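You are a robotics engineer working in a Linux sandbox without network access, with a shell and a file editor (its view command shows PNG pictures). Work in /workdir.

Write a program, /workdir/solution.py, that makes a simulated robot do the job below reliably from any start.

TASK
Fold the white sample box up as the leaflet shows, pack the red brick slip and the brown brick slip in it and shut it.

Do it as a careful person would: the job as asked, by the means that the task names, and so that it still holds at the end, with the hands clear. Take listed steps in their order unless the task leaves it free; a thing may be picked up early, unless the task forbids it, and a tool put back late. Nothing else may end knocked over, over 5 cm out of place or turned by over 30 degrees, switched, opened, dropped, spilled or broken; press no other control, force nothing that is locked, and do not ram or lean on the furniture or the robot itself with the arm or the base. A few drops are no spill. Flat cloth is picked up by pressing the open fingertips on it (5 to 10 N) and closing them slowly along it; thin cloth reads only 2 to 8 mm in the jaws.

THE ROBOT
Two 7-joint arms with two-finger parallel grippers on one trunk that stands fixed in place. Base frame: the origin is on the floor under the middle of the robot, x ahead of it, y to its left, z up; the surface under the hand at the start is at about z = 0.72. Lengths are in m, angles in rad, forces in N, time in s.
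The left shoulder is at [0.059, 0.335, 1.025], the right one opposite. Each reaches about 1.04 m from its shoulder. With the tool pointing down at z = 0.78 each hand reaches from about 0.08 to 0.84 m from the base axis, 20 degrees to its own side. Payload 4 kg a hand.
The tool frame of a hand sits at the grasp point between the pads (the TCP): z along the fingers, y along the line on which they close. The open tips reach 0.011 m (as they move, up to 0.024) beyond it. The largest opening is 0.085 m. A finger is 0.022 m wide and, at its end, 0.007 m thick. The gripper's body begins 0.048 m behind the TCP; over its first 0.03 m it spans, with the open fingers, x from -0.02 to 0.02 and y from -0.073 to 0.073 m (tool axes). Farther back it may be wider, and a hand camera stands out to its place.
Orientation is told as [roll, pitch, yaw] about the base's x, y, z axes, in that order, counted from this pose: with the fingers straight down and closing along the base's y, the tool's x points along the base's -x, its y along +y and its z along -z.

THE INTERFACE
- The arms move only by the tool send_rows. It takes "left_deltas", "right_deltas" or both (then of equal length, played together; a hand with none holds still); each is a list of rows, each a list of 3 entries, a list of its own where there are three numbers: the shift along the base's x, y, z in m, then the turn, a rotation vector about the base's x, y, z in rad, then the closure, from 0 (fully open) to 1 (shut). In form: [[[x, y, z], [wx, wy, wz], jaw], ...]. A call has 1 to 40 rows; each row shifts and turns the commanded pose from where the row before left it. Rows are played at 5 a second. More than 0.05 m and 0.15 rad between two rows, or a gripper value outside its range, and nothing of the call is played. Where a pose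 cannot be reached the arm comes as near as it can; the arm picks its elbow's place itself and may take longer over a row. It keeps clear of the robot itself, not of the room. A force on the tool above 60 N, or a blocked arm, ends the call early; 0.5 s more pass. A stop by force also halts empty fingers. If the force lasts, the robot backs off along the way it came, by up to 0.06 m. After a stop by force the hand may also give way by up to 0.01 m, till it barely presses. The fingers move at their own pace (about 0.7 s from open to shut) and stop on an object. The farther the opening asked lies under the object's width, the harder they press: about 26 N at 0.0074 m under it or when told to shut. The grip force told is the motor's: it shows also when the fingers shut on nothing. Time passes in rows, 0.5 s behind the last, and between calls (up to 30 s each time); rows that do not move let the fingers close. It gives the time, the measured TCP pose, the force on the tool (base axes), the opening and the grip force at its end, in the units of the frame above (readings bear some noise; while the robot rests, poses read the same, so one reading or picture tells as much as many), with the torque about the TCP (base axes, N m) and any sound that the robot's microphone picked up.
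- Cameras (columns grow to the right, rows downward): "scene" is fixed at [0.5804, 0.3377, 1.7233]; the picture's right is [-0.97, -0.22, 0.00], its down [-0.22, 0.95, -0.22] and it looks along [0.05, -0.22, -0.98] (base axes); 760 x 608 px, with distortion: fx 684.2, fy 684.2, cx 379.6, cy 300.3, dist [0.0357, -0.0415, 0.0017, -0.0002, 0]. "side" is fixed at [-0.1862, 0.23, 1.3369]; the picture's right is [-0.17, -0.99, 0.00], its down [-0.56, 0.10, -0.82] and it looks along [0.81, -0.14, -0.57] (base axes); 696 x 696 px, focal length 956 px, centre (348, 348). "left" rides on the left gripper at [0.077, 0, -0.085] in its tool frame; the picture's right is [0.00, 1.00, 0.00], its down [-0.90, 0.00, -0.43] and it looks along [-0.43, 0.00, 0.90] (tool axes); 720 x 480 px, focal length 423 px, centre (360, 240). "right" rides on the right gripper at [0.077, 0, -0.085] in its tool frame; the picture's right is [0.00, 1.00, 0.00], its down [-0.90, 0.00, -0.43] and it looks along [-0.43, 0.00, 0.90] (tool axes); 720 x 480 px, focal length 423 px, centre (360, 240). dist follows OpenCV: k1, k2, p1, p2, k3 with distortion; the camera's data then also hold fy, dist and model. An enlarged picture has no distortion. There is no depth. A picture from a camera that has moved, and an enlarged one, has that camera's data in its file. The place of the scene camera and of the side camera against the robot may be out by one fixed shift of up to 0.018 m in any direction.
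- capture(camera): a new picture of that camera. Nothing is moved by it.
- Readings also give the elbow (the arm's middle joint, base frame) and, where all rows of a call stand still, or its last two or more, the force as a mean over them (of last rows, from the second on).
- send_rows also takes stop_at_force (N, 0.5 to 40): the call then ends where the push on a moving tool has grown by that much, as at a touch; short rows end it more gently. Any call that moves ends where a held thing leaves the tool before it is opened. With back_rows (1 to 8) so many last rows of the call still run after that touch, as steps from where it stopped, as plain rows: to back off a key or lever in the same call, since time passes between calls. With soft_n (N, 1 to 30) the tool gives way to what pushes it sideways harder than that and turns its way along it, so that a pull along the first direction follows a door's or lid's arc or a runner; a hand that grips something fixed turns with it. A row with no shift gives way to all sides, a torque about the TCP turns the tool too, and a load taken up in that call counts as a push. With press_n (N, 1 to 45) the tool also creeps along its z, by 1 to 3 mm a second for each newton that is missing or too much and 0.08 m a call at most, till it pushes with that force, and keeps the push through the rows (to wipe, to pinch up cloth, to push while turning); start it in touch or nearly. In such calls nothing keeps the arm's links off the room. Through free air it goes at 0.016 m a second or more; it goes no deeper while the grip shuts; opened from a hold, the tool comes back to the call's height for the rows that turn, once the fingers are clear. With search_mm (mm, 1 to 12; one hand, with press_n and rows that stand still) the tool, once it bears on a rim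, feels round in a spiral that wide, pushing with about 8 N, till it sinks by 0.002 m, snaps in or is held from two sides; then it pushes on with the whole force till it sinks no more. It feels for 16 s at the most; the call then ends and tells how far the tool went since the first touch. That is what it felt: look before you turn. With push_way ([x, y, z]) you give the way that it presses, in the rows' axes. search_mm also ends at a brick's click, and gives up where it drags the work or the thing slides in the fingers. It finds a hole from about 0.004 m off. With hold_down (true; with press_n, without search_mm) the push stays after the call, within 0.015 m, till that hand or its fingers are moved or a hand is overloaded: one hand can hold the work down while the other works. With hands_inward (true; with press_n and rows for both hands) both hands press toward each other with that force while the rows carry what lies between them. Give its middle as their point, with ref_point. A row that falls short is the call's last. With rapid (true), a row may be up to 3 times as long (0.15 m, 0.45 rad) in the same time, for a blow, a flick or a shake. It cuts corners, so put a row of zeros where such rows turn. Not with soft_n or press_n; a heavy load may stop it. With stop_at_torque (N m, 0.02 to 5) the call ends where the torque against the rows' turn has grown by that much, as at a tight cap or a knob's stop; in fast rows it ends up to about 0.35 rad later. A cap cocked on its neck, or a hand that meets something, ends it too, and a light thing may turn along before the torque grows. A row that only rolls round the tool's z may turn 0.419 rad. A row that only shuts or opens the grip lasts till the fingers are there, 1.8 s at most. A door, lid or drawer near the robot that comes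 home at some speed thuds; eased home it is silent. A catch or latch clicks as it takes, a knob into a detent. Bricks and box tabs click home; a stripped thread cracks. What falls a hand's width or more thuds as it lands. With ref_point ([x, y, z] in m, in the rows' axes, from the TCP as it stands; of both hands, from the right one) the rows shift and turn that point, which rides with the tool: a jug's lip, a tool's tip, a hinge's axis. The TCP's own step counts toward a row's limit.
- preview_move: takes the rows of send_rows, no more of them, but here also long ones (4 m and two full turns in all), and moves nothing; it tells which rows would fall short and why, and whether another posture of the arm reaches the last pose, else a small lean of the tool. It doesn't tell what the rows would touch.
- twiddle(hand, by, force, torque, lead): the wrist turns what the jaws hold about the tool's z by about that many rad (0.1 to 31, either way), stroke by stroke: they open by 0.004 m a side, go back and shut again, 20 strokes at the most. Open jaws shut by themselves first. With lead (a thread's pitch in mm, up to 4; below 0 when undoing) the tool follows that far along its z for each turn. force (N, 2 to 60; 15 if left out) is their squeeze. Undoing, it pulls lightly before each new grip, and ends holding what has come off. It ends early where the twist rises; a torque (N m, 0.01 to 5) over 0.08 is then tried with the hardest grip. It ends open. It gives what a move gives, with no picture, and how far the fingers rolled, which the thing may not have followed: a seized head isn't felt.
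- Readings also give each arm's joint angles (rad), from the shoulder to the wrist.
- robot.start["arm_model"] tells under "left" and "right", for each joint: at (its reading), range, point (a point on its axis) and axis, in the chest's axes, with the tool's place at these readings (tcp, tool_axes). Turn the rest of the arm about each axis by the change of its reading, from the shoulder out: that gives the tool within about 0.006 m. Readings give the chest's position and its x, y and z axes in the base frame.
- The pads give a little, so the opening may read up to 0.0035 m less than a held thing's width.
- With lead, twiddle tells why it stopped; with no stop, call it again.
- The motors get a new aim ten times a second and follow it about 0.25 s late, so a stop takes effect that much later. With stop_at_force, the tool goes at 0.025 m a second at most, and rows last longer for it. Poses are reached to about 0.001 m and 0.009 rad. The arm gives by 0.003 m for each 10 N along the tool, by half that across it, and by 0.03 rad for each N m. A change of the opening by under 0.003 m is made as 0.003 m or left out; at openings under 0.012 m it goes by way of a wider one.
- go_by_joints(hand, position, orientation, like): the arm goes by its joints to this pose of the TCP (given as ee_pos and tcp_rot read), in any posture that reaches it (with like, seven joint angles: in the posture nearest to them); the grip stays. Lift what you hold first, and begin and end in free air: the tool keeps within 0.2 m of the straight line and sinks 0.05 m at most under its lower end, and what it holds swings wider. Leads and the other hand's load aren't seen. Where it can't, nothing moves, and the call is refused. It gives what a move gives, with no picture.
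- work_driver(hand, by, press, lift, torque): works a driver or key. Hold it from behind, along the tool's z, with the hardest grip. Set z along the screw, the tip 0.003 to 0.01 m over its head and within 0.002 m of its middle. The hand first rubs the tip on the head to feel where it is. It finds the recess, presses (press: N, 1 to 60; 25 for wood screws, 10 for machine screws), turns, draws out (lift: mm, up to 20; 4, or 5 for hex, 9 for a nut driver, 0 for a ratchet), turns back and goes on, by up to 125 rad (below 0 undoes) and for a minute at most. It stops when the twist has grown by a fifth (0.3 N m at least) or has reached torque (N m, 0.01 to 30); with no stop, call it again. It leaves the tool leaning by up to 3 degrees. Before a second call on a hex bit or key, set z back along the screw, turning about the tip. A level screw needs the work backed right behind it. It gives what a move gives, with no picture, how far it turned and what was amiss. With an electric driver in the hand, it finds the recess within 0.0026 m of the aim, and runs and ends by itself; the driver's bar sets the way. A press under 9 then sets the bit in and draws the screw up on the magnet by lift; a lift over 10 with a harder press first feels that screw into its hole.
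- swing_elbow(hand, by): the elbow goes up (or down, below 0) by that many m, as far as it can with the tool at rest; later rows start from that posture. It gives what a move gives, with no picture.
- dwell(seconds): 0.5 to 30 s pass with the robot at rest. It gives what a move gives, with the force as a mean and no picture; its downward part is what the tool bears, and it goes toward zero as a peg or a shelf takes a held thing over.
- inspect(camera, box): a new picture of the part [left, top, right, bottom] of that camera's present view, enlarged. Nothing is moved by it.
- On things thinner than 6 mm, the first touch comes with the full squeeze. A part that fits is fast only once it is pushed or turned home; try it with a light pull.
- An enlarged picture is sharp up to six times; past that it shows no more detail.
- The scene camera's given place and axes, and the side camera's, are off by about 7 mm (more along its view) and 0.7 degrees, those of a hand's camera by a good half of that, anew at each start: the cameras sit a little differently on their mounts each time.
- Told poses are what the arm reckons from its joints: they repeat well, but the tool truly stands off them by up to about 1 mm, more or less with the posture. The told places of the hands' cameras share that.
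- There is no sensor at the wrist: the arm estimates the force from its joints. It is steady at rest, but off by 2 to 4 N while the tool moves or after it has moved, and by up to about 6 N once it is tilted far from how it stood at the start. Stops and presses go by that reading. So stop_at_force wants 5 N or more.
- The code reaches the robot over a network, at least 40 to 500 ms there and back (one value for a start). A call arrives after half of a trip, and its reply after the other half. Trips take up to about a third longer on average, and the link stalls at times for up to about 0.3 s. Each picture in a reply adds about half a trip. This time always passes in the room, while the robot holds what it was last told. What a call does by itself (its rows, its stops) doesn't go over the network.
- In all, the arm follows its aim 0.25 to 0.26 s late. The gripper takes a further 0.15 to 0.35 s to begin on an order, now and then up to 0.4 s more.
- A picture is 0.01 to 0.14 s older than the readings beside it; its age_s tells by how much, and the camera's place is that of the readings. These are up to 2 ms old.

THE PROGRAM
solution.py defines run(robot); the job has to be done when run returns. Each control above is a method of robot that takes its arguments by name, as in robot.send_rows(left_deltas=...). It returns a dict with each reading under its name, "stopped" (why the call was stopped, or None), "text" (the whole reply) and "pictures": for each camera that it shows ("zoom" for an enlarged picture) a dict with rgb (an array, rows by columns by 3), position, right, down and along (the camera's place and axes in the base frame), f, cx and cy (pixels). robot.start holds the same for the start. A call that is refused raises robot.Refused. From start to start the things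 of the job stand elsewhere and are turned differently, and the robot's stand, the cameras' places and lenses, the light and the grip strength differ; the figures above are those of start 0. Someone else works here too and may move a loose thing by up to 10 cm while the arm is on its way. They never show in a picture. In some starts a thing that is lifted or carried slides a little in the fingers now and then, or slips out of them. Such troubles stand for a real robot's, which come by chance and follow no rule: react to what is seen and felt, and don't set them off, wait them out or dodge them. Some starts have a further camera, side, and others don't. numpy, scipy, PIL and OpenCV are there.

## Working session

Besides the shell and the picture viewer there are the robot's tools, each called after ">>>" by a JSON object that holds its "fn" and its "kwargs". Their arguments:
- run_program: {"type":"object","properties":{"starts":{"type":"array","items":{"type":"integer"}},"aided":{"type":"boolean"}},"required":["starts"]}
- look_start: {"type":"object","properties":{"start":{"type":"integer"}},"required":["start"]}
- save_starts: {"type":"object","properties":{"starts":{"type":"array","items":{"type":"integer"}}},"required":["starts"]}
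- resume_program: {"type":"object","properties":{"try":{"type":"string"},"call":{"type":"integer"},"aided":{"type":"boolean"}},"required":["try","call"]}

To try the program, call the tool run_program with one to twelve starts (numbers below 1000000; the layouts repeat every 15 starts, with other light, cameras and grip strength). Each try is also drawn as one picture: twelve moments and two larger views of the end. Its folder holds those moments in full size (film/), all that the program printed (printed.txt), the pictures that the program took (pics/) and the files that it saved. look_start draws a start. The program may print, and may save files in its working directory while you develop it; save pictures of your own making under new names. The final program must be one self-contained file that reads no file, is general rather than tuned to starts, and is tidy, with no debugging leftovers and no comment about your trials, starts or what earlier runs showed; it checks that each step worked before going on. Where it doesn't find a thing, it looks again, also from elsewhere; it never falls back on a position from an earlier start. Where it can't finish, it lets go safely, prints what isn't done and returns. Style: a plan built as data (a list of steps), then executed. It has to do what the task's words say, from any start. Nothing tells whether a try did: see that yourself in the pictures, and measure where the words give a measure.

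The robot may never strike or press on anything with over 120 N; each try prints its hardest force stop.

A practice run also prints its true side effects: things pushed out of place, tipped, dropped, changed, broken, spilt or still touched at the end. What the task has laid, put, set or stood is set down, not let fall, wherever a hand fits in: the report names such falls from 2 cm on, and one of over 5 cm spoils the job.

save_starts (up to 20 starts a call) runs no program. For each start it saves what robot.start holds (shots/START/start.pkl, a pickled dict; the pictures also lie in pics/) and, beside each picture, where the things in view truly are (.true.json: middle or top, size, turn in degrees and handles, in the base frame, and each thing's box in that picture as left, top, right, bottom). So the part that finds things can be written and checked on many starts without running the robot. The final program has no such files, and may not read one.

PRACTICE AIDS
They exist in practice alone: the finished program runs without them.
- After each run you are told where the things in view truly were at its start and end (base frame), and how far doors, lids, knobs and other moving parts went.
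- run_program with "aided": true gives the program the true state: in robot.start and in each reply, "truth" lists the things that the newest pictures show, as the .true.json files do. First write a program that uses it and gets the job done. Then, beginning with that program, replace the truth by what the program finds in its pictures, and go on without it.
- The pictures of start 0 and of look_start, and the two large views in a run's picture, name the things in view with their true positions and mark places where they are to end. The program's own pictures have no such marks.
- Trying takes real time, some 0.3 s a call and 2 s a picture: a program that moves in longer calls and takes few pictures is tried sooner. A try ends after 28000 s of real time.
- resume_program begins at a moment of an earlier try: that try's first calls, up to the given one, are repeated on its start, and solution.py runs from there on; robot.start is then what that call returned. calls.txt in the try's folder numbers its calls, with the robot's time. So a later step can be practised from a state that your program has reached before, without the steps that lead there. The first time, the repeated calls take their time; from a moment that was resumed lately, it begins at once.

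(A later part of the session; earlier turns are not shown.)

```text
truly, at the start (base frame, m): white sample box middle [0.623, 0.17, 0.721], turned -52.0 degrees; red brick slip middle [0.441, 0.029, 0.73], turned -149.0 degrees; white sample box inside top [0.625, 0.171, 0.723], turned -52.0 degrees; brown brick slip middle [0.747, -0.057, 0.73], turned 30.0 degrees; white sample box left side middle [0.561, 0.25, 0.721], turned to 0.0 degrees (shut 90.0, open 0.0); white sample box left back ear middle [0.635, 0.306, 0.721], turned to 0.0 degrees (shut 90.0, open 0.0); white sample box left front ear middle [0.486, 0.191, 0.721], turned to 0.0 degrees (shut 90.0, open 0.0); white sample box left lid wing middle [0.713, 0.356, 0.721], turned to 0.0 degrees (shut 90.0, open 0.0); white sample box back wall middle [0.697, 0.227, 0.721], turned to -0.0 degrees (shut 90.0, open 0.0); white sample box front wall middle [0.549, 0.112, 0.721], turned to -0.0 degrees (shut 90.0, open 0.0); white sample box right front ear middle [0.61, 0.032, 0.721], turned to 0.0 degrees (shut 90.0, open 0.0); white sample box lid middle [0.767, 0.282, 0.721], turned to 0.0 degrees (shut 90.0, open 0.0); white sample box wall top middle [0.531, 0.098, 0.721], turned to 0.0 degrees (shut 90.0, open 0.0); white sample box inner wall middle [0.513, 0.084, 0.721], turned to 0.0 degrees (shut 90.0, open 0.0); white sample box right side middle [0.685, 0.09, 0.721], turned to 0.0 degrees (shut 90.0, open 0.0); white sample box right back ear middle [0.759, 0.147, 0.721], turned to 0.0 degrees (shut 90.0, open 0.0)
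truly, at the end (base frame, m): white sample box middle [0.487, 0.019, 0.721], turned -43.0 degrees; red brick slip middle [0.463, 0.049, 0.733], turned -134.0 degrees; white sample box inside top [0.488, 0.02, 0.723], turned -43.0 degrees; brown brick slip middle [0.514, 0.002, 0.733], turned 47.0 degrees; white sample box wall top middle [0.439, -0.033, 0.761], turned to 81.9 degrees (shut 90.0, open 0.0); white sample box front wall middle [0.437, -0.036, 0.741], turned to 89.3 degrees (shut 90.0, open 0.0); white sample box inner wall middle [0.441, -0.03, 0.742], turned to 96.9 degrees (shut 90.0, open 0.0); white sample box lid flap middle [0.444, -0.028, 0.741], turned to 88.9 degrees (shut 90.0, open 0.0); white sample box left front ear middle [0.397, 0.006, 0.741], turned to 89.5 degrees (shut 90.0, open 0.0); white sample box right front ear middle [0.481, -0.072, 0.741], turned to 89.5 degrees (shut 90.0, open 0.0); white sample box lid middle [0.49, 0.022, 0.758], turned to 91.5 degrees (shut 90.0, open 0.0); white sample box left back ear middle [0.491, 0.111, 0.741], turned to 89.7 degrees (shut 90.0, open 0.0); white sample box left lid wing middle [0.432, 0.073, 0.744], turned to 90.0 degrees (shut 90.0, open 0.0); white sample box left side middle [0.427, 0.074, 0.741], turned to 89.1 degrees (shut 90.0, open 0.0); white sample box right lid wing middle [0.545, -0.031, 0.744], turned to 92.0 degrees (shut 90.0, open 0.0); white sample box right side middle [0.547, -0.037, 0.741], turned to 89.1 degrees (shut 90.0, open 0.0)
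truly, parts that move: white sample box left side turns from 90 (shut) to 0 (open) degrees: 0 at the start, 0 to 160.7 on the way, 89.1 at the end; white sample box left back ear turns from 90 (shut) to 0 (open) degrees: 0 at the start, -76 to 162.3 on the way, 89.7 at the end; white sample box left front ear turns from 90 (shut) to 0 (open) degrees: 0 at the start, -76 to 156.6 on the way, 89.5 at the end; white sample box left lid wing turns from 90 (shut) to 0 (open) degrees: 0 at the start, 0 to 172 on the way, 90 at the end; white sample box back wall turns from 90 (shut) to 0 (open) degrees: -0 at the start, -0.7 to 90.7 on the way, 90.4 at the end; white sample box front wall turns from 90 (shut) to 0 (open) degrees: -0 at the start, -0.1 to 90.8 on the way, 89.3 at the end; white sample box right front ear turns from 90 (shut) to 0 (open) degrees: 0 at the start, -75.9 to 152.2 on the way, 89.5 at the end; white sample box lid turns from 90 (shut) to 0 (open) degrees: 0 at the start, -0.2 to 91.5 on the way, 91.5 at the end
left: []

start 213: the program ran to its end; ended at 579 s after 281 calls; force stops 0; side effects: none; picture: runs/066_start213/film.png
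truly, at the start (base frame, m): white sample box middle [0.565, 0.07, 0.721], turned -60.0 degrees; red brick slip middle [0.367, -0.01, 0.73], turned -78.0 degrees; white sample box inside top [0.567, 0.071, 0.723], turned -60.0 degrees; brown brick slip middle [0.52, -0.137, 0.73], turned 169.0 degrees; white sample box left side middle [0.514, 0.157, 0.721], turned to 0.0 degrees (shut 90.0, open 0.0); white sample box left back ear middle [0.595, 0.204, 0.721], turned to 0.0 degrees (shut 90.0, open 0.0); white sample box right front ear middle [0.534, -0.065, 0.721], turned to 0.0 degrees (shut 90.0, open 0.0); white sample box left front ear middle [0.432, 0.109, 0.721], turned to 0.0 degrees (shut 90.0, open 0.0); white sample box back wall middle [0.646, 0.117, 0.721], turned to -0.0 degrees (shut 90.0, open 0.0); white sample box front wall middle [0.484, 0.023, 0.721], turned to -0.0 degrees (shut 90.0, open 0.0); white sample box right side middle [0.616, -0.018, 0.721], turned to 0.0 degrees (shut 90.0, open 0.0); white sample box inner wall middle [0.445, 0.0, 0.721], turned to 0.0 degrees (shut 90.0, open 0.0); white sample box left lid wing middle [0.679, 0.242, 0.721], turned to 0.0 degrees (shut 90.0, open 0.0); white sample box wall top middle [0.464, 0.011, 0.721], turned to 0.0 degrees (shut 90.0, open 0.0); white sample box lid middle [0.723, 0.162, 0.721], turned to 0.0 degrees (shut 90.0, open 0.0); white sample box right back ear middle [0.696, 0.03, 0.721], turned to 0.0 degrees (shut 90.0, open 0.0)
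truly, at the end (base frame, m): white sample box middle [0.455, -0.028, 0.721], turned -41.0 degrees; red brick slip middle [0.429, 0.001, 0.733], turned 48.0 degrees; white sample box inside top [0.456, -0.027, 0.723], turned -41.0 degrees; brown brick slip middle [0.482, -0.042, 0.733], turned -131.0 degrees; white sample box wall top middle [0.408, -0.082, 0.761], turned to 85.2 degrees (shut 90.0, open 0.0); white sample box front wall middle [0.406, -0.085, 0.741], turned to 89.2 degrees (shut 90.0, open 0.0); white sample box inner wall middle [0.411, -0.079, 0.742], turned to 93.8 degrees (shut 90.0, open 0.0); white sample box lid flap middle [0.413, -0.077, 0.74], turned to 88.6 degrees (shut 90.0, open 0.0); white sample box left front ear middle [0.365, -0.044, 0.741], turned to 89.5 degrees (shut 90.0, open 0.0); white sample box right front ear middle [0.452, -0.12, 0.741], turned to 89.5 degrees (shut 90.0, open 0.0); white sample box lid middle [0.458, -0.025, 0.758], turned to 91.7 degrees (shut 90.0, open 0.0); white sample box left back ear middle [0.456, 0.064, 0.741], turned to 89.8 degrees (shut 90.0, open 0.0); white sample box left lid wing middle [0.398, 0.024, 0.743], turned to 89.5 degrees (shut 90.0, open 0.0); white sample box left side middle [0.393, 0.025, 0.741], turned to 89.2 degrees (shut 90.0, open 0.0); white sample box back wall middle [0.503, 0.027, 0.741], turned to 90.4 degrees (shut 90.0, open 0.0); white sample box right lid wing middle [0.514, -0.077, 0.743], turned to 91.5 degrees (shut 90.0, open 0.0)
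truly, parts that move: white sample box left side turns from 90 (shut) to 0 (open) degrees: 0 at the start, 0 to 160.9 on the way, 89.2 at the end; white sample box left back ear turns from 90 (shut) to 0 (open) degrees: 0 at the start, -73.9 to 165.5 on the way, 89.8 at the end; white sample box right front ear turns from 90 (shut) to 0 (open) degrees: 0 at the start, -78.9 to 153.5 on the way, 89.5 at the end; white sample box left front ear turns from 90 (shut) to 0 (open) degrees: 0 at the start, -73.9 to 152 on the way, 89.5 at the end; white sample box back wall turns from 90 (shut) to 0 (open) degrees: -0 at the start, -0.9 to 90.6 on the way, 90.4 at the end; white sample box front wall turns from 90 (shut) to 0 (open) degrees: -0 at the start, -0.1 to 91.1 on the way, 89.2 at the end; white sample box right side turns from 90 (shut) to 0 (open) degrees: 0 at the start, 0 to 161.4 on the way, 88.9 at the end; white sample box inner wall turns from 90 (shut) to 0 (open) degrees: 0 at the start, 0 to 125.4 on the way, 93.8 at the end
left: []

start 238: the program ran to its end; ended at 608 s after 361 calls; force stops 0; side effects: none; picture: runs/066_start238/film.png
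truly, at the start (base frame, m): white sample box middle [0.587, 0.051, 0.721], turned -97.0 degrees; red brick slip middle [0.362, 0.084, 0.73], turned -149.0 degrees; white sample box inside top [0.589, 0.051, 0.723], turned -97.0 degrees; brown brick slip middle [0.397, -0.133, 0.73], turned -75.0 degrees; leaflet middle [0.73, -0.286, 0.853], turned -164.0 degrees; white sample box right side middle [0.574, -0.05, 0.721], turned to 0.0 degrees (shut 90.0, open 0.0); white sample box right front ear middle [0.48, -0.037, 0.721], turned to 0.0 degrees (shut 90.0, open 0.0); white sample box left front ear middle [0.506, 0.163, 0.721], turned to 0.0 degrees (shut 90.0, open 0.0); white sample box right back ear middle [0.666, -0.061, 0.721], turned to 0.0 degrees (shut 90.0, open 0.0); white sample box left side middle [0.6, 0.151, 0.721], turned to 0.0 degrees (shut 90.0, open 0.0); white sample box front wall middle [0.494, 0.063, 0.721], turned to -0.0 degrees (shut 90.0, open 0.0); white sample box wall top middle [0.471, 0.066, 0.721], turned to 0.0 degrees (shut 90.0, open 0.0); white sample box inner wall middle [0.449, 0.069, 0.721], turned to 0.0 degrees (shut 90.0, open 0.0); white sample box left back ear middle [0.692, 0.139, 0.721], turned to 0.0 degrees (shut 90.0, open 0.0); white sample box right lid wing middle [0.758, -0.064, 0.721], turned to 0.0 degrees (shut 90.0, open 0.0); white sample box back wall middle [0.68, 0.039, 0.721], turned to -0.0 degrees (shut 90.0, open 0.0)
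truly, at the end (base frame, m): white sample box middle [0.589, 0.051, 0.722], turned -98.0 degrees; red brick slip middle [0.37, 0.067, 0.745], turned -139.0 degrees; white sample box inside top [0.591, 0.05, 0.723], turned -98.0 degrees; brown brick slip middle [0.397, -0.133, 0.73], turned -75.0 degrees; white sample box left side middle [0.601, 0.132, 0.741], turned to 88.9 degrees (shut 90.0, open 0.0); white sample box right side middle [0.578, -0.03, 0.741], turned to 88.9 degrees (shut 90.0, open 0.0); white sample box left back ear middle [0.67, 0.1, 0.741], turned to 83.1 degrees (shut 90.0, open 0.0); white sample box wall top middle [0.519, 0.061, 0.761], turned to 86.7 degrees (shut 90.0, open 0.0); white sample box right back ear middle [0.653, -0.019, 0.741], turned to 84.1 degrees (shut 90.0, open 0.0); white sample box inner wall middle [0.523, 0.06, 0.742], turned to 92.2 degrees (shut 90.0, open 0.0); white sample box front wall middle [0.516, 0.061, 0.741], turned to 89.2 degrees (shut 90.0, open 0.0); white sample box back wall middle [0.682, 0.038, 0.722], turned to -0.2 degrees (shut 90.0, open 0.0); white sample box left lid wing middle [0.785, 0.116, 0.722], turned to -0.0 degrees (shut 90.0, open 0.0); leaflet middle [0.73, -0.286, 0.853], turned -164.0 degrees; white sample box right lid wing middle [0.759, -0.066, 0.722], turned to -0.0 degrees (shut 90.0, open 0.0); white sample box lid middle [0.77, 0.025, 0.722], turned to 0.2 degrees (shut 90.0, open 0.0)
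truly, parts that move: white sample box right side turns from 90 (shut) to 0 (open) degrees: 0 at the start, 0 to 160.9 on the way, 88.9 at the end; white sample box right front ear turns from 90 (shut) to 0 (open) degrees: 0 at the start, -76.7 to 156 on the way, 89.5 at the end; white sample box left front ear turns from 90 (shut) to 0 (open) degrees: 0 at the start, -78.9 to 154.7 on the way, 89.5 at the end; white sample box right back ear turns from 90 (shut) to 0 (open) degrees: 0 at the start, -76.7 to 158.4 on the way, 84.1 at the end; white sample box left side turns from 90 (shut) to 0 (open) degrees: 0 at the start, 0 to 161.3 on the way, 88.9 at the end; white sample box front wall turns from 90 (shut) to 0 (open) degrees: -0 at the start, -0.2 to 91.2 on the way, 89.2 at the end; white sample box wall top turns from 90 (shut) to 0 (open) degrees: 0 at the start, 0 to 86.9 on the way, 86.7 at the end; white sample box inner wall turns from 90 (shut) to 0 (open) degrees: 0 at the start, 0 to 125.5 on the way, 92.2 at the end
pack the red slip: the jaws could not get hold of the red slip
pack the red slip: the jaws could not get hold of the red slip
pack the red slip: the jaws could not get hold of the red slip
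pack the red slip: the jaws could not get hold of the red slip
left: ['pack the red slip']

start 241: the program did not end by itself; ended at 614 s after 252 calls; force stops 0; side effects: none; picture: runs/066_start241/film.png
truly, at the start (base frame, m): white sample box middle [0.573, 0.022, 0.721], turned -76.0 degrees; red brick slip middle [0.345, 0.044, 0.73], turned -159.0 degrees; white sample box inside top [0.574, 0.023, 0.723], turned -76.0 degrees; brown brick slip middle [0.336, -0.087, 0.73], turned -149.0 degrees; leaflet middle [0.708, -0.273, 0.853], turned -174.0 degrees; white sample box right front ear middle [0.505, -0.099, 0.721], turned to 0.0 degrees (shut 90.0, open 0.0); white sample box left side middle [0.548, 0.12, 0.721], turned to 0.0 degrees (shut 90.0, open 0.0); white sample box right side middle [0.597, -0.076, 0.721], turned to 0.0 degrees (shut 90.0, open 0.0); white sample box left front ear middle [0.456, 0.097, 0.721], turned to 0.0 degrees (shut 90.0, open 0.0); white sample box left back ear middle [0.638, 0.143, 0.721], turned to 0.0 degrees (shut 90.0, open 0.0); white sample box front wall middle [0.482, -0.001, 0.721], turned to -0.0 degrees (shut 90.0, open 0.0); white sample box wall top middle [0.459, -0.006, 0.721], turned to 0.0 degrees (shut 90.0, open 0.0); white sample box inner wall middle [0.438, -0.012, 0.721], turned to 0.0 degrees (shut 90.0, open 0.0); white sample box right back ear middle [0.687, -0.053, 0.721], turned to 0.0 degrees (shut 90.0, open 0.0); white sample box back wall middle [0.663, 0.045, 0.721], turned to -0.0 degrees (shut 90.0, open 0.0); white sample box left lid wing middle [0.729, 0.156, 0.721], turned to 0.0 degrees (shut 90.0, open 0.0)
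truly, at the end (base frame, m): white sample box middle [0.393, -0.041, 0.721], turned -67.0 degrees; red brick slip middle [0.39, -0.005, 0.733], turned -160.0 degrees; white sample box inside top [0.394, -0.041, 0.723], turned -67.0 degrees; brown brick slip middle [0.415, -0.067, 0.733], turned -156.0 degrees; white sample box wall top middle [0.327, -0.07, 0.761], turned to 87.5 degrees (shut 90.0, open 0.0); white sample box left front ear middle [0.305, -0.017, 0.741], turned to 89.5 degrees (shut 90.0, open 0.0); white sample box front wall middle [0.324, -0.071, 0.741], turned to 89.2 degrees (shut 90.0, open 0.0); white sample box inner wall middle [0.331, -0.068, 0.742], turned to 91.5 degrees (shut 90.0, open 0.0); white sample box lid flap middle [0.335, -0.066, 0.741], turned to 85.5 degrees (shut 90.0, open 0.0); white sample box lid middle [0.399, -0.039, 0.758], turned to 94.1 degrees (shut 90.0, open 0.0); white sample box left lid wing middle [0.366, 0.031, 0.744], turned to 90.6 degrees (shut 90.0, open 0.0); white sample box left side middle [0.36, 0.034, 0.741], turned to 89.3 degrees (shut 90.0, open 0.0); white sample box right front ear middle [0.35, -0.122, 0.741], turned to 89.5 degrees (shut 90.0, open 0.0); white sample box right lid wing middle [0.427, -0.11, 0.744], turned to 91.3 degrees (shut 90.0, open 0.0); white sample box right side middle [0.425, -0.116, 0.741], turned to 89.3 degrees (shut 90.0, open 0.0); white sample box left back ear middle [0.434, 0.041, 0.741], turned to 89.3 degrees (shut 90.0, open 0.0)
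truly, parts that move: white sample box right front ear turns from 90 (shut) to 0 (open) degrees: 0 at the start, -78.1 to 154.3 on the way, 89.5 at the end; white sample box left side turns from 90 (shut) to 0 (open) degrees: 0 at the start, 0 to 161.2 on the way, 89.3 at the end; white sample box right side turns from 90 (shut) to 0 (open) degrees: 0 at the start, 0 to 161.1 on the way, 89.3 at the end; white sample box left front ear turns from 90 (shut) to 0 (open) degrees: 0 at the start, -78.8 to 148.7 on the way, 89.5 at the end; white sample box left back ear turns from 90 (shut) to 0 (open) degrees: 0 at the start, -78.8 to 158 on the way, 89.3 at the end; white sample box front wall turns from 90 (shut) to 0 (open) degrees: -0 at the start, -0.1 to 91 on the way, 89.2 at the end; white sample box wall top turns from 90 (shut) to 0 (open) degrees: 0 at the start, 0 to 91.5 on the way, 87.5 at the end; white sample box inner wall turns from 90 (shut) to 0 (open) degrees: 0 at the start, 0 to 124 on the way, 91.5 at the end

start 264: the program ran to its end; ended at 538 s after 278 calls; force stops 0; side effects: none; picture: runs/066_start264/film.png
truly, at the start (base frame, m): white sample box middle [0.61, 0.088, 0.721], turned -47.0 degrees; red brick slip middle [0.414, -0.013, 0.73], turned -154.0 degrees; white sample box inside top [0.611, 0.089, 0.723], turned -47.0 degrees; brown brick slip middle [0.532, -0.107, 0.73], turned 170.0 degrees; white sample box left side middle [0.54, 0.162, 0.721], turned to 0.0 degrees (shut 90.0, open 0.0); white sample box left back ear middle [0.608, 0.225, 0.721], turned to 0.0 degrees (shut 90.0, open 0.0); white sample box left front ear middle [0.472, 0.096, 0.721], turned to 0.0 degrees (shut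 90.0, open 0.0); white sample box back wall middle [0.678, 0.153, 0.721], turned to -0.0 degrees (shut 90.0, open 0.0); white sample box left lid wing middle [0.681, 0.282, 0.721], turned to 0.0 degrees (shut 90.0, open 0.0); white sample box front wall middle [0.542, 0.024, 0.721], turned to -0.0 degrees (shut 90.0, open 0.0); white sample box wall top middle [0.525, 0.008, 0.721], turned to 0.0 degrees (shut 90.0, open 0.0); white sample box right front ear middle [0.61, -0.05, 0.721], turned to 0.0 degrees (shut 90.0, open 0.0); white sample box inner wall middle [0.509, -0.007, 0.721], turned to 0.0 degrees (shut 90.0, open 0.0); white sample box lid middle [0.742, 0.213, 0.721], turned to 0.0 degrees (shut 90.0, open 0.0); white sample box right side middle [0.679, 0.015, 0.721], turned to 0.0 degrees (shut 90.0, open 0.0); white sample box right back ear middle [0.747, 0.079, 0.721], turned to 0.0 degrees (shut 90.0, open 0.0)
truly, at the end (base frame, m): white sample box middle [0.412, 0.039, 0.721], turned -59.0 degrees; red brick slip middle [0.396, 0.073, 0.733], turned -145.0 degrees; white sample box inside top [0.413, 0.04, 0.723], turned -59.0 degrees; brown brick slip middle [0.433, 0.016, 0.733], turned -149.0 degrees; white sample box right lid wing middle [0.454, -0.025, 0.743], turned to 91.1 degrees (shut 90.0, open 0.0); white sample box right side middle [0.454, -0.031, 0.741], turned to 89.2 degrees (shut 90.0, open 0.0); white sample box left back ear middle [0.441, 0.127, 0.741], turned to 89.7 degrees (shut 90.0, open 0.0); white sample box right back ear middle [0.503, 0.025, 0.741], turned to 89.7 degrees (shut 90.0, open 0.0); white sample box lid middle [0.416, 0.041, 0.758], turned to 91.7 degrees (shut 90.0, open 0.0); white sample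 box back wall middle [0.475, 0.078, 0.741], turned to 90.4 degrees (shut 90.0, open 0.0); white sample box left lid wing middle [0.374, 0.106, 0.743], turned to 89.6 degrees (shut 90.0, open 0.0); white sample box left side middle [0.369, 0.109, 0.741], turned to 89.2 degrees (shut 90.0, open 0.0); white sample box right front ear middle [0.381, -0.047, 0.741], turned to 89.5 degrees (shut 90.0, open 0.0); white sample box wall top middle [0.351, 0.002, 0.761], turned to 76.0 degrees (shut 90.0, open 0.0); white sample box inner wall middle [0.354, 0.004, 0.743], turned to 102.7 degrees (shut 90.0, open 0.0); white sample box lid flap middle [0.357, 0.006, 0.74], turned to 88.6 degrees (shut 90.0, open 0.0)
truly, parts that move: white sample box left side turns from 90 (shut) to 0 (open) degrees: 0 at the start, 0 to 160.4 on the way, 89.2 at the end; white sample box left back ear turns from 90 (shut) to 0 (open) degrees: 0 at the start, -72.3 to 162.4 on the way, 89.7 at the end; white sample box left front ear turns from 90 (shut) to 0 (open) degrees: 0 at the start, -72.3 to 156.2 on the way, 89.5 at the end; white sample box back wall turns from 90 (shut) to 0 (open) degrees: -0 at the start, -0.6 to 90.6 on the way, 90.4 at the end; white sample box left lid wing turns from 90 (shut) to 0 (open) degrees: 0 at the start, 0 to 172 on the way, 89.6 at the end; white sample box front wall turns from 90 (shut) to 0 (open) degrees: -0 at the start, -0.2 to 90.7 on the way, 89.4 at the end; white sample box wall top turns from 90 (shut) to 0 (open) degrees: 0 at the start, 0 to 80.6 on the way, 76 at the end; white sample box right front ear turns from 90 (shut) to 0 (open) degrees: 0 at the start, -74.8 to 153.3 on the way, 89.5 at the end
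pack the red slip: stopped in row 9 (left hand): the held thing left the tool; the commanded pose is now the measured one
left: []
```

```bash
cd /workdir; ls runs | tail -15; wc -l dev/*.py
```

```text
064_start35
064_start52
064_start69
064_start86
065_start103
066_start120
066_start139
066_start156
066_start175
066_start192
066_start209
066_start213
066_start238
066_start241
066_start264
    41 dev/c1.py
     7 dev/c2.py
     6 dev/c3.py
    24 dev/c4.py
    27 dev/c5.py
     7 dev/c6.py
    15 dev/c7.py
    21 dev/c8.py
     7 dev/c9.py
   231 dev/core.py
    23 dev/dbg.py
     8 dev/e1.py
    10 dev/e10.py
     2 dev/e2.py
    14 dev/e3.py
     4 dev/e4.py
     4 dev/e5.py
    17 dev/e6.py
     9 dev/e7.py
     6 dev/e8.py
     6 dev/e9.py
     8 dev/ed.py
     7 dev/el.py
    11 dev/el2.py
    12 dev/er.py
    18 dev/ex.py
   282 dev/eyes.py
    20 dev/fake.py
    25 dev/fitc.py
    25 dev/geo.py
   575 dev/job.py
    50 dev/lib0.py
    11 dev/m.py
    14 dev/maps.py
    24 dev/mk.py
   178 dev/model.py
    51 dev/off.py
    77 dev/plan.py
    19 dev/rp.py
   309 dev/see.py
    20 dev/sheet.py
    98 dev/steps.py
    20 dev/sw.py
     7 dev/sw2.py
    20 dev/t1.py
    18 dev/t2.py
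    10 dev/top.py
    66 dev/truth.py
    16 dev/vis.py
  2480 total
```

```bash
cd /workdir; ls runs/066_start241; tail -30 runs/066_start241/printed.txt; echo ----; tail -20 runs/066_start241/log.txt; echo; tail -12 runs/066_start241/calls.txt
```

```text
calls.txt
data.pkl
film
film.png
joints.txt
log.txt
pics
printed.txt
solution.py
survey.pkl
----
  share right [30,-26,72] [7,-13,25] hold [-45,-74,44] [-29,-4,-157] room 52
 #233 t=575 travel:937 l[-44,-75,94] F[2,0,1] w0 r[30,-13,111] F[0,1,3] w0 room 40 
 ~ locate has_moved good 73 bad 99 shift 4.2
 #236 t=578 approach:1077 l[-44,-74,55] F[1,0,1] w0 r[30,-13,73] F[0,0,2] w0  
 #237 t=580 take_hold:1120 l[-45,-72,41] F[5,-4,16] w0 r[30,-12,71] F[0,0,2] w0  
 #238 t=584 shut_lid:1627 l[-45,-73,41] F[4,-4,16] w0 r[30,23,63] F[0,0,2] w0  bw=87 A=-67
 #239 t=586 shut_lid:1628 l[-45,-74,42] F[0,-1,19] w0 r[30,23,64] F[0,1,2] w0  
 #240 t=588 shut_lid:1629 l[-45,-74,42] F[0,-1,19] w0 r[30,13,50] F[0,2,1] w0  
 #241 t=590 shut_lid:1634 l[-45,-144,103] F[0,0,1] w0 r[30,13,50] F[-1,1,1] w0  
 #242 t=592 shut_lid:1636 l[-45,-144,103] F[0,0,1] w0 r[30,-16,40] F[0,1,2] w0  lid=94 lf=86
 #243 t=594 shut_lid:1637 l[-45,-144,103] F[0,0,1] w0 r[30,-17,48] F[0,0,-1] w0  
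 #244 t=595 shut_lid:1638 l[-45,-144,103] F[0,0,1] w0 r[29,-17,108] F[1,0,0] w0  
  [245] left hand out of reach, approached as far as the arm can: row 1
 #246 t=599 travel:937 l[-152,35,210] F[0,0,1] w0 r[151,94,210] F[-1,1,1] w0 room 80 
  [247] left hand out of reach, approached as far as the arm can: row 1
 ~ locate look good 125 bad 100 shift 3.0
LOOK t=602 box[393,-41,-67] err[0.3,2.1] 0.8 rbe=89-9 wt=88-38 lid=94-71 red[-33,7] e3 brown[37,4] e6
== shut the lid (call 249)
  share right [30,48,141] [7,-13,24] hold [-45,-74,44] [-29,-4,-158] room 52
 #250 t=612 travel:937 l[-45,-74,95] F[1,0,1] w0 r[30,62,180] F[1,2,1] w0 room 82 

241 589.9 s send_rows
242 592.1 s send_rows
243 593.6 s send_rows
244 595.4 s send_rows
245 596.9 s swing_elbow
246 599.3 s send_rows
247 601.5 s swing_elbow
248 601.9 s capture
249 602.4 s capture
250 612.3 s send_rows
251 612.7 s capture
252 613.2 s capture
```

```bash
cd /workdir; cat dev/core.py dev/steps.py
```

```text
import copy
import functools
import itertools
import re

import numpy as np
import cv2
from scipy.optimize import least_squares
from scipy.spatial.transform import Rotation

HANDS = ("left", "right")
UP = np.array([0.0, 0.0, 1.0])


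class Failed(Exception):
    """A step did not work out."""


def other(hand):
    return HANDS[hand == "left"]


def side_of(hand):
    return 1 if hand == "left" else -1


def vec(*values):
    return np.array(values, float)


def unit(v):
    return v / np.maximum(np.linalg.norm(v, axis=-1, keepdims=True), 1e-9)


def heading(degrees):
    a = np.radians(degrees)
    return np.stack([np.cos(a), np.sin(a), np.zeros_like(a)], -1)


def turn(axis, degrees):
    return cv2.Rodrigues(np.asarray(axis, float) * np.radians(degrees))[0]


def wrap(degrees):
    return (degrees + 180.0) % 360.0 - 180.0


# ---------------------------------------------------------------- the hand
# A pose is [x, y, z, lean x, lean y, yaw, gap]: the point between the ends of the fingers, the way
# in which the hand leans from there, the side on which its camera stands, and the jaws' opening.

OPEN = 85.0
FINGER_WIDTH, FINGER_THICKNESS = 22.0, 7.0
JOINT_STIFFNESS = vec(875, 875, 875, 875, 330, 330, 330)


def finger_length(gap):
    """How far the fingers end beyond the TCP; they swing on links as they open."""
    return np.sqrt(57.15 ** 2 - (np.asarray(gap) / 2 - 4.9) ** 2) * 0.964 - 31.3


def tool_axes(pose):
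    pose = np.asarray(pose, float)
    flat = pose.reshape(-1, 7)
    x = heading(flat[:, 5])
    upright = np.stack([x, np.cross(-UP, x), np.broadcast_to(-UP, x.shape)], -1)
    lean = np.radians(np.stack([-flat[:, 4], flat[:, 3], 0 * flat[:, 3]], -1))
    return (Rotation.from_rotvec(lean).as_matrix() @ upright).reshape(pose.shape[:-1] + (3, 3))


def pose_of(point, axes, near, gap):
    """The pose with these tool axes whose yaw is the nearest to a given one."""
    lean = unit(-axes[:2, 2]) * np.degrees(np.arccos(np.clip(-axes[2, 2], -1, 1)))
    x = Rotation.from_rotvec(np.radians([lean[1], -lean[0], 0])).apply(axes[:, 0])
    return np.r_[point, lean, near + wrap(np.degrees(np.arctan2(x[1], x[0])) - near), gap]


def swung(pose, centre, rotation):
    return pose_of(centre + rotation @ (pose[:3] - centre), rotation @ tool_axes(pose), pose[5], pose[6])


def tcp_of(pose):
    return pose[..., :3] - tool_axes(pose)[..., 2] * finger_length(pose[..., 6:7])


def tip_corners(pose):
    """Corners of the end of the shut fingers, from the pose's point."""
    corners = vec(*[(i * FINGER_WIDTH / 2, j * FINGER_THICKNESS, 0) for i in (-1, 1) for j in (-1, 1)])
    return corners @ tool_axes(pose).T


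def placed(pose, point):
    return np.r_[point, pose[3:]]


def shifted(pose, by):
    return placed(pose, pose[:3] + by)


def gapped(pose, gap):
    return np.r_[pose[:6], gap]


def jaws_only(pose, gap):
    """The hand stays where it is; a row that does no more than this waits for the fingers."""
    return gapped(shifted(pose, tool_axes(pose)[:, 2] * (finger_length(gap) - finger_length(pose[6]))), gap)


class Arms:
    """Moves the hands along lists of poses and keeps what they last read."""

    def __init__(self, robot):
        self.robot = robot
        self.reply = robot.start
        self.aim, self.clicks = {}, 0
        self.settle(*HANDS)

    def pose(self, hand):
        axes = Rotation.from_euler("xyz", self.reply[hand + "_tcp_rot"]).as_matrix() @ np.diag([-1.0, 1.0, -1.0])
        tcp = 1000 * vec(*self.reply[hand + "_ee_pos"])
        gap = self.aim[hand][6] if hand in self.aim else min(self.width(hand), OPEN)
        roll = np.degrees(self.reply[hand + "_joint angles"][6])
        near = self.aim[hand][5] if hand in self.aim else (-roll if hand == "left" else roll)
        return pose_of(tcp + axes[:, 2] * finger_length(gap), axes, near, gap)

    def force(self, hand):
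        return vec(*self.reply[hand + "_contact_force"])

    def width(self, hand):
        return 1000 * self.reply[hand + "_width"]

    def give(self, hand):
        """How far the finger ends yield to a force on them, in mm per N."""
        model = self.robot.start["arm_model"][hand]
        points, axes = np.array(model["point"] + [model["tcp"]]), unit(np.array(model["axis"]))
        for i, change in enumerate(vec(*self.reply[hand + "_joint angles"]) - model["at"]):
            rotation = turn(axes[i], np.degrees(change))
            points[i + 1:] = (points[i + 1:] - points[i]) @ rotation.T + points[i]
            axes[i + 1:] = axes[i + 1:] @ rotation.T
        along = tool_axes(self.aim[hand])[:, 2]
        levers = np.cross(axes, points[7] + along * finger_length(0) / 1000 - points[:7])
        return 1000 * levers.T @ (levers / JOINT_STIFFNESS[:, None]) + 0.25 * np.outer(along, along)

    def settle(self, *hands):
        """Counts further moves from where the hands stand."""
        for hand in hands:
            self.aim[hand] = self.pose(hand)

    @staticmethod
    def samples(start, ways, step):
        """The poses at the rows' ends; both hands come to their next goals together."""
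        poses = {hand: [start[hand]] for hand in ways}
        for goals in zip(*ways.values()):
            legs = [(poses[hand][-1], goal) for hand, goal in zip(ways, goals)]
            length = max(np.linalg.norm(tcp_of(b) - tcp_of(a)) for a, b in legs)
            angle = max(np.linalg.norm((b - a)[3:5]) + abs(b[5] - a[5]) for a, b in legs)
            count = int(np.ceil(max(length / step, angle / 8.3, 1e-3)))
            for hand, (a, b) in zip(ways, legs):
                poses[hand] += [a + (b - a) * (i + 1) / count for i in range(count)]
        return {hand: np.array(p) for hand, p in poses.items()}

    @staticmethod
    def rows(poses):
        axes = tool_axes(poses)
        shifts = np.diff(tcp_of(poses), axis=0) / 1000
        turns = Rotation.from_matrix(axes[1:] @ axes[:-1].transpose(0, 2, 1)).as_rotvec()
        jaws = np.clip(1 - poses[1:, 6] / OPEN, 0, 1)
        return [[s.tolist(), t.tolist(), float(j)] for s, t, j in zip(shifts, turns, jaws)]

    def move(self, ways, step=40.0, insist=3, **options):
        """Plays the ways of one hand or both, to their ends or to a touch that was asked for.

        insist: how often to go on where card has only slipped along between the jaws.
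        """
        poses = self.samples(self.aim, ways, step)
        count = max(len(p) for p in poses.values())
        for first in range(0, count - 1, 40):
            part = {hand: p[first:first + 41] for hand, p in poses.items()}
            self.reply = self.robot.send_rows(**{h + "_deltas": self.rows(p) for h, p in part.items()}, **options)
            self.aim.update({hand: p[-1] for hand, p in part.items()})
            self.clicks += self.reply["text"].count("click")
            stop = self.reply["stopped"] or ""
            if stop or "as far as the arm can" in self.reply["text"]:
                aim, row = dict(self.aim), re.search(r"row (\d+)", stop)
                self.settle(*(HANDS if stop else ways))
                if "stop_at_force" in options:
                    return
                if not insist or "left the tool" not in stop:
                    raise Failed(stop or "a hand could not get there")
                done = min(first + int(row.group(1)) if row else first + 40, count - 1)
                rest = {h: list(poses[h][done:]) if h in poses else [aim[h]] * (count - done) for h in HANDS}
                return self.move(rest, step * 1.01, insist - 1, **options)

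    def straighten(self, hand):
        """Takes the arm of an upright hand by its joints to the posture with the elbow on top."""
        line = self.aim[hand][:3] - SHOULDERS[hand]
        side, ahead = side_of(hand), np.degrees(np.arctan2(line[1], line[0]))
        like = np.radians([-side * ahead, 30, 0, 70, 0, 80, side * (ahead - self.aim[hand][5])])
        self.reply = self.robot.go_by_joints(hand=hand, position=list(self.reply[hand + "_ee_pos"]),
                                             orientation=list(self.reply[hand + "_tcp_rot"]), like=like.tolist())
        self.settle(hand)

    def raise_elbows(self, hands):
        """Swings elbows that have drifted to the side back on top, where the plans take them to be."""
        for hand in hands:
            top = posture(hand, self.pose(hand))[0][-1]
            if np.linalg.norm(1000 * vec(*self.reply[hand + "_elbow"]) - top) > 65:
                self.reply = self.robot.swing_elbow(hand=hand, by=0.15)

    def lower(self, hand, pose):
        """Lowers a hand to a pose, or till it bears on something; gives by how much it stays above the pose."""
        for _ in range(2):
            self.move({hand: [pose]}, step=5, stop_at_force=11)
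            if self.pose(hand)[2] < pose[2] + 6:
                break
        return self.pose(hand)[2] - pose[2]

    def balls(self, camera):
        """Centres and radii of balls that cover what a camera may see of the hands and arms as they stand."""
        balls = []
        for hand in HANDS:
            pose = self.pose(hand)
            centres = posture(hand, pose)[0][:len(BALLS)]
            if hand == camera:
                fingers = np.c_[centres, BALLS[:, 3] + 3][:2 * len(FINGER_BALLS)]
                balls += [fingers, (fingers[2:] + fingers[:-2]) / 2, fingers[:2] + np.r_[tool_axes(pose) @ (6, 0, 8), -5]]
                continue
            elbow = 1000 * vec(*self.reply[hand + "_elbow"])
            arm = np.vstack([np.linspace(centres[WRIST_BALL], elbow, 7), np.linspace(elbow, SHOULDERS[hand], 9)])
            balls += [np.c_[centres, BALLS[:, 3] + 4], np.c_[arm, [62] * len(arm)]]
        return np.vstack(balls)


# ---------------------------------------------------------------- the plan

def stands(least):
    return lambda job, name: job.box.angles[name] >= least


def front_raised(job):
    angles = job.box.angles
    return angles["wall top"] + angles["inner wall"] >= 60 and angles["front wall"] >= 7


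def front_locked(job):
    return job.box.angles["front wall"] >= 80 and job.arms.clicks > 0


def packed(job, colour):
    """The slip lies in the box, roughly from front to back, and not on the other one."""
    return (job.holds(colour) and abs(wrap(2 * (job.slips[colour].yaw - job.box.yaw))) > 120
            and all(np.linalg.norm(slip.origin - job.slips[colour].origin) > 40 for name, slip in job.slips.items() if name != colour))


def lies_aside(job, colour):
    return job.holds(colour) and np.ptp(np.sign(job.box.local(job.slips[colour].edges())[:, 0])) == 0


def within_reach(job):
    return np.linalg.norm((job.box.at(0, 182) - LID_PLACE)[:2]) < 200


def lid_shut(job):
    return job.box.angles["back wall"] + job.box.angles["lid"] >= 166


def side_way(name):
    """A side that is bent far over presses its ears outward."""
    return {name: (0, 50, 110), **{name.replace("side", ear): (0, -15, -60) for ear in ("front ear", "back ear")}}


FRONT_WAY = {"front wall": (0, 0, 21, 51, 91), "wall top": (0, 6, 6, 33, 82), "inner wall": (0, 75, 75, 75, 100)}
LID_WAY = {"back wall": (0, 15, 50, 90, 92), "lid": (0, 0, 20, 50, 92)}

# What is done, how, to what; the angles that panels take on their way; how to tell that it worked.
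PLAN = [
    *[(f"fold the {name} up", Job.fold_side, (name,), side_way(name), stands(66)) for name in ("left side", "right side")],
    *[(f"fold the {name} in", Job.fold_ear, (name,), {name: (-80, 130)}, stands(66))
      for name in ("right back ear", "right front ear", "left front ear", "left back ear")],
    ("crease the front", Job.raise_front, (), FRONT_WAY, front_raised),
    ("roll the front over the ears and lock it", Job.roll_front, (), FRONT_WAY, front_locked),
    ("pack the red slip", Job.pack, ("red",), {}, packed),
    ("push the red slip aside", Job.push_aside, ("red",), {}, lies_aside),
    ("pack the brown slip", Job.pack, ("brown",), {}, packed),
    ("bring the lid within reach", Job.draw_near, (), {}, within_reach),
    *[(f"fold the {name} up", Job.fold_lid_flap, (name,), {name: (0, 130)}, stands(least))
      for name, least in (("right lid wing", 76), ("left lid wing", 76), ("lid flap", 48))],
    ("crease the back wall", Job.crease_back, (), LID_WAY, lambda job: job.box.angles["back wall"] >= 5),
    ("shut the lid", Job.shut_lid, (), LID_WAY, lid_shut),
]
TRIES = 4


def attempt(job, words, action, *arguments):
    """Tells whether an action ran to its end; if not, the hands let go."""
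    try:
        action(job, *arguments)
        return True
    except (Failed, job.arms.robot.Refused) as trouble:
        print(f"{words}: {trouble}")
    try:
        job.let_go()
    except (Failed, job.arms.robot.Refused) as trouble:
        print(f"letting go: {trouble}")
    return False


def execute(job, plan):
    """Works through the plan, and gives the steps that are not done."""
    if not any(attempt(job, "find the things", Job.survey) for _ in range(TRIES)):
        return plan
    return execute_steps(job, plan)


def execute_steps(job, plan):
    for index, (words, action, arguments, way, worked) in enumerate(plan):
        job.tried = []
        for _ in range(TRIES):
            job.chosen = None
            attempt(job, words, action, *arguments)
            seen = any(attempt(job, "look at the box", Job.look, way) for _ in range(2))
            if seen and worked(job, *arguments):
                break
            if not seen:
                return plan[index:]
            job.tried += [job.chosen] if job.chosen else []
        else:
            return plan[index:]
    return []
```

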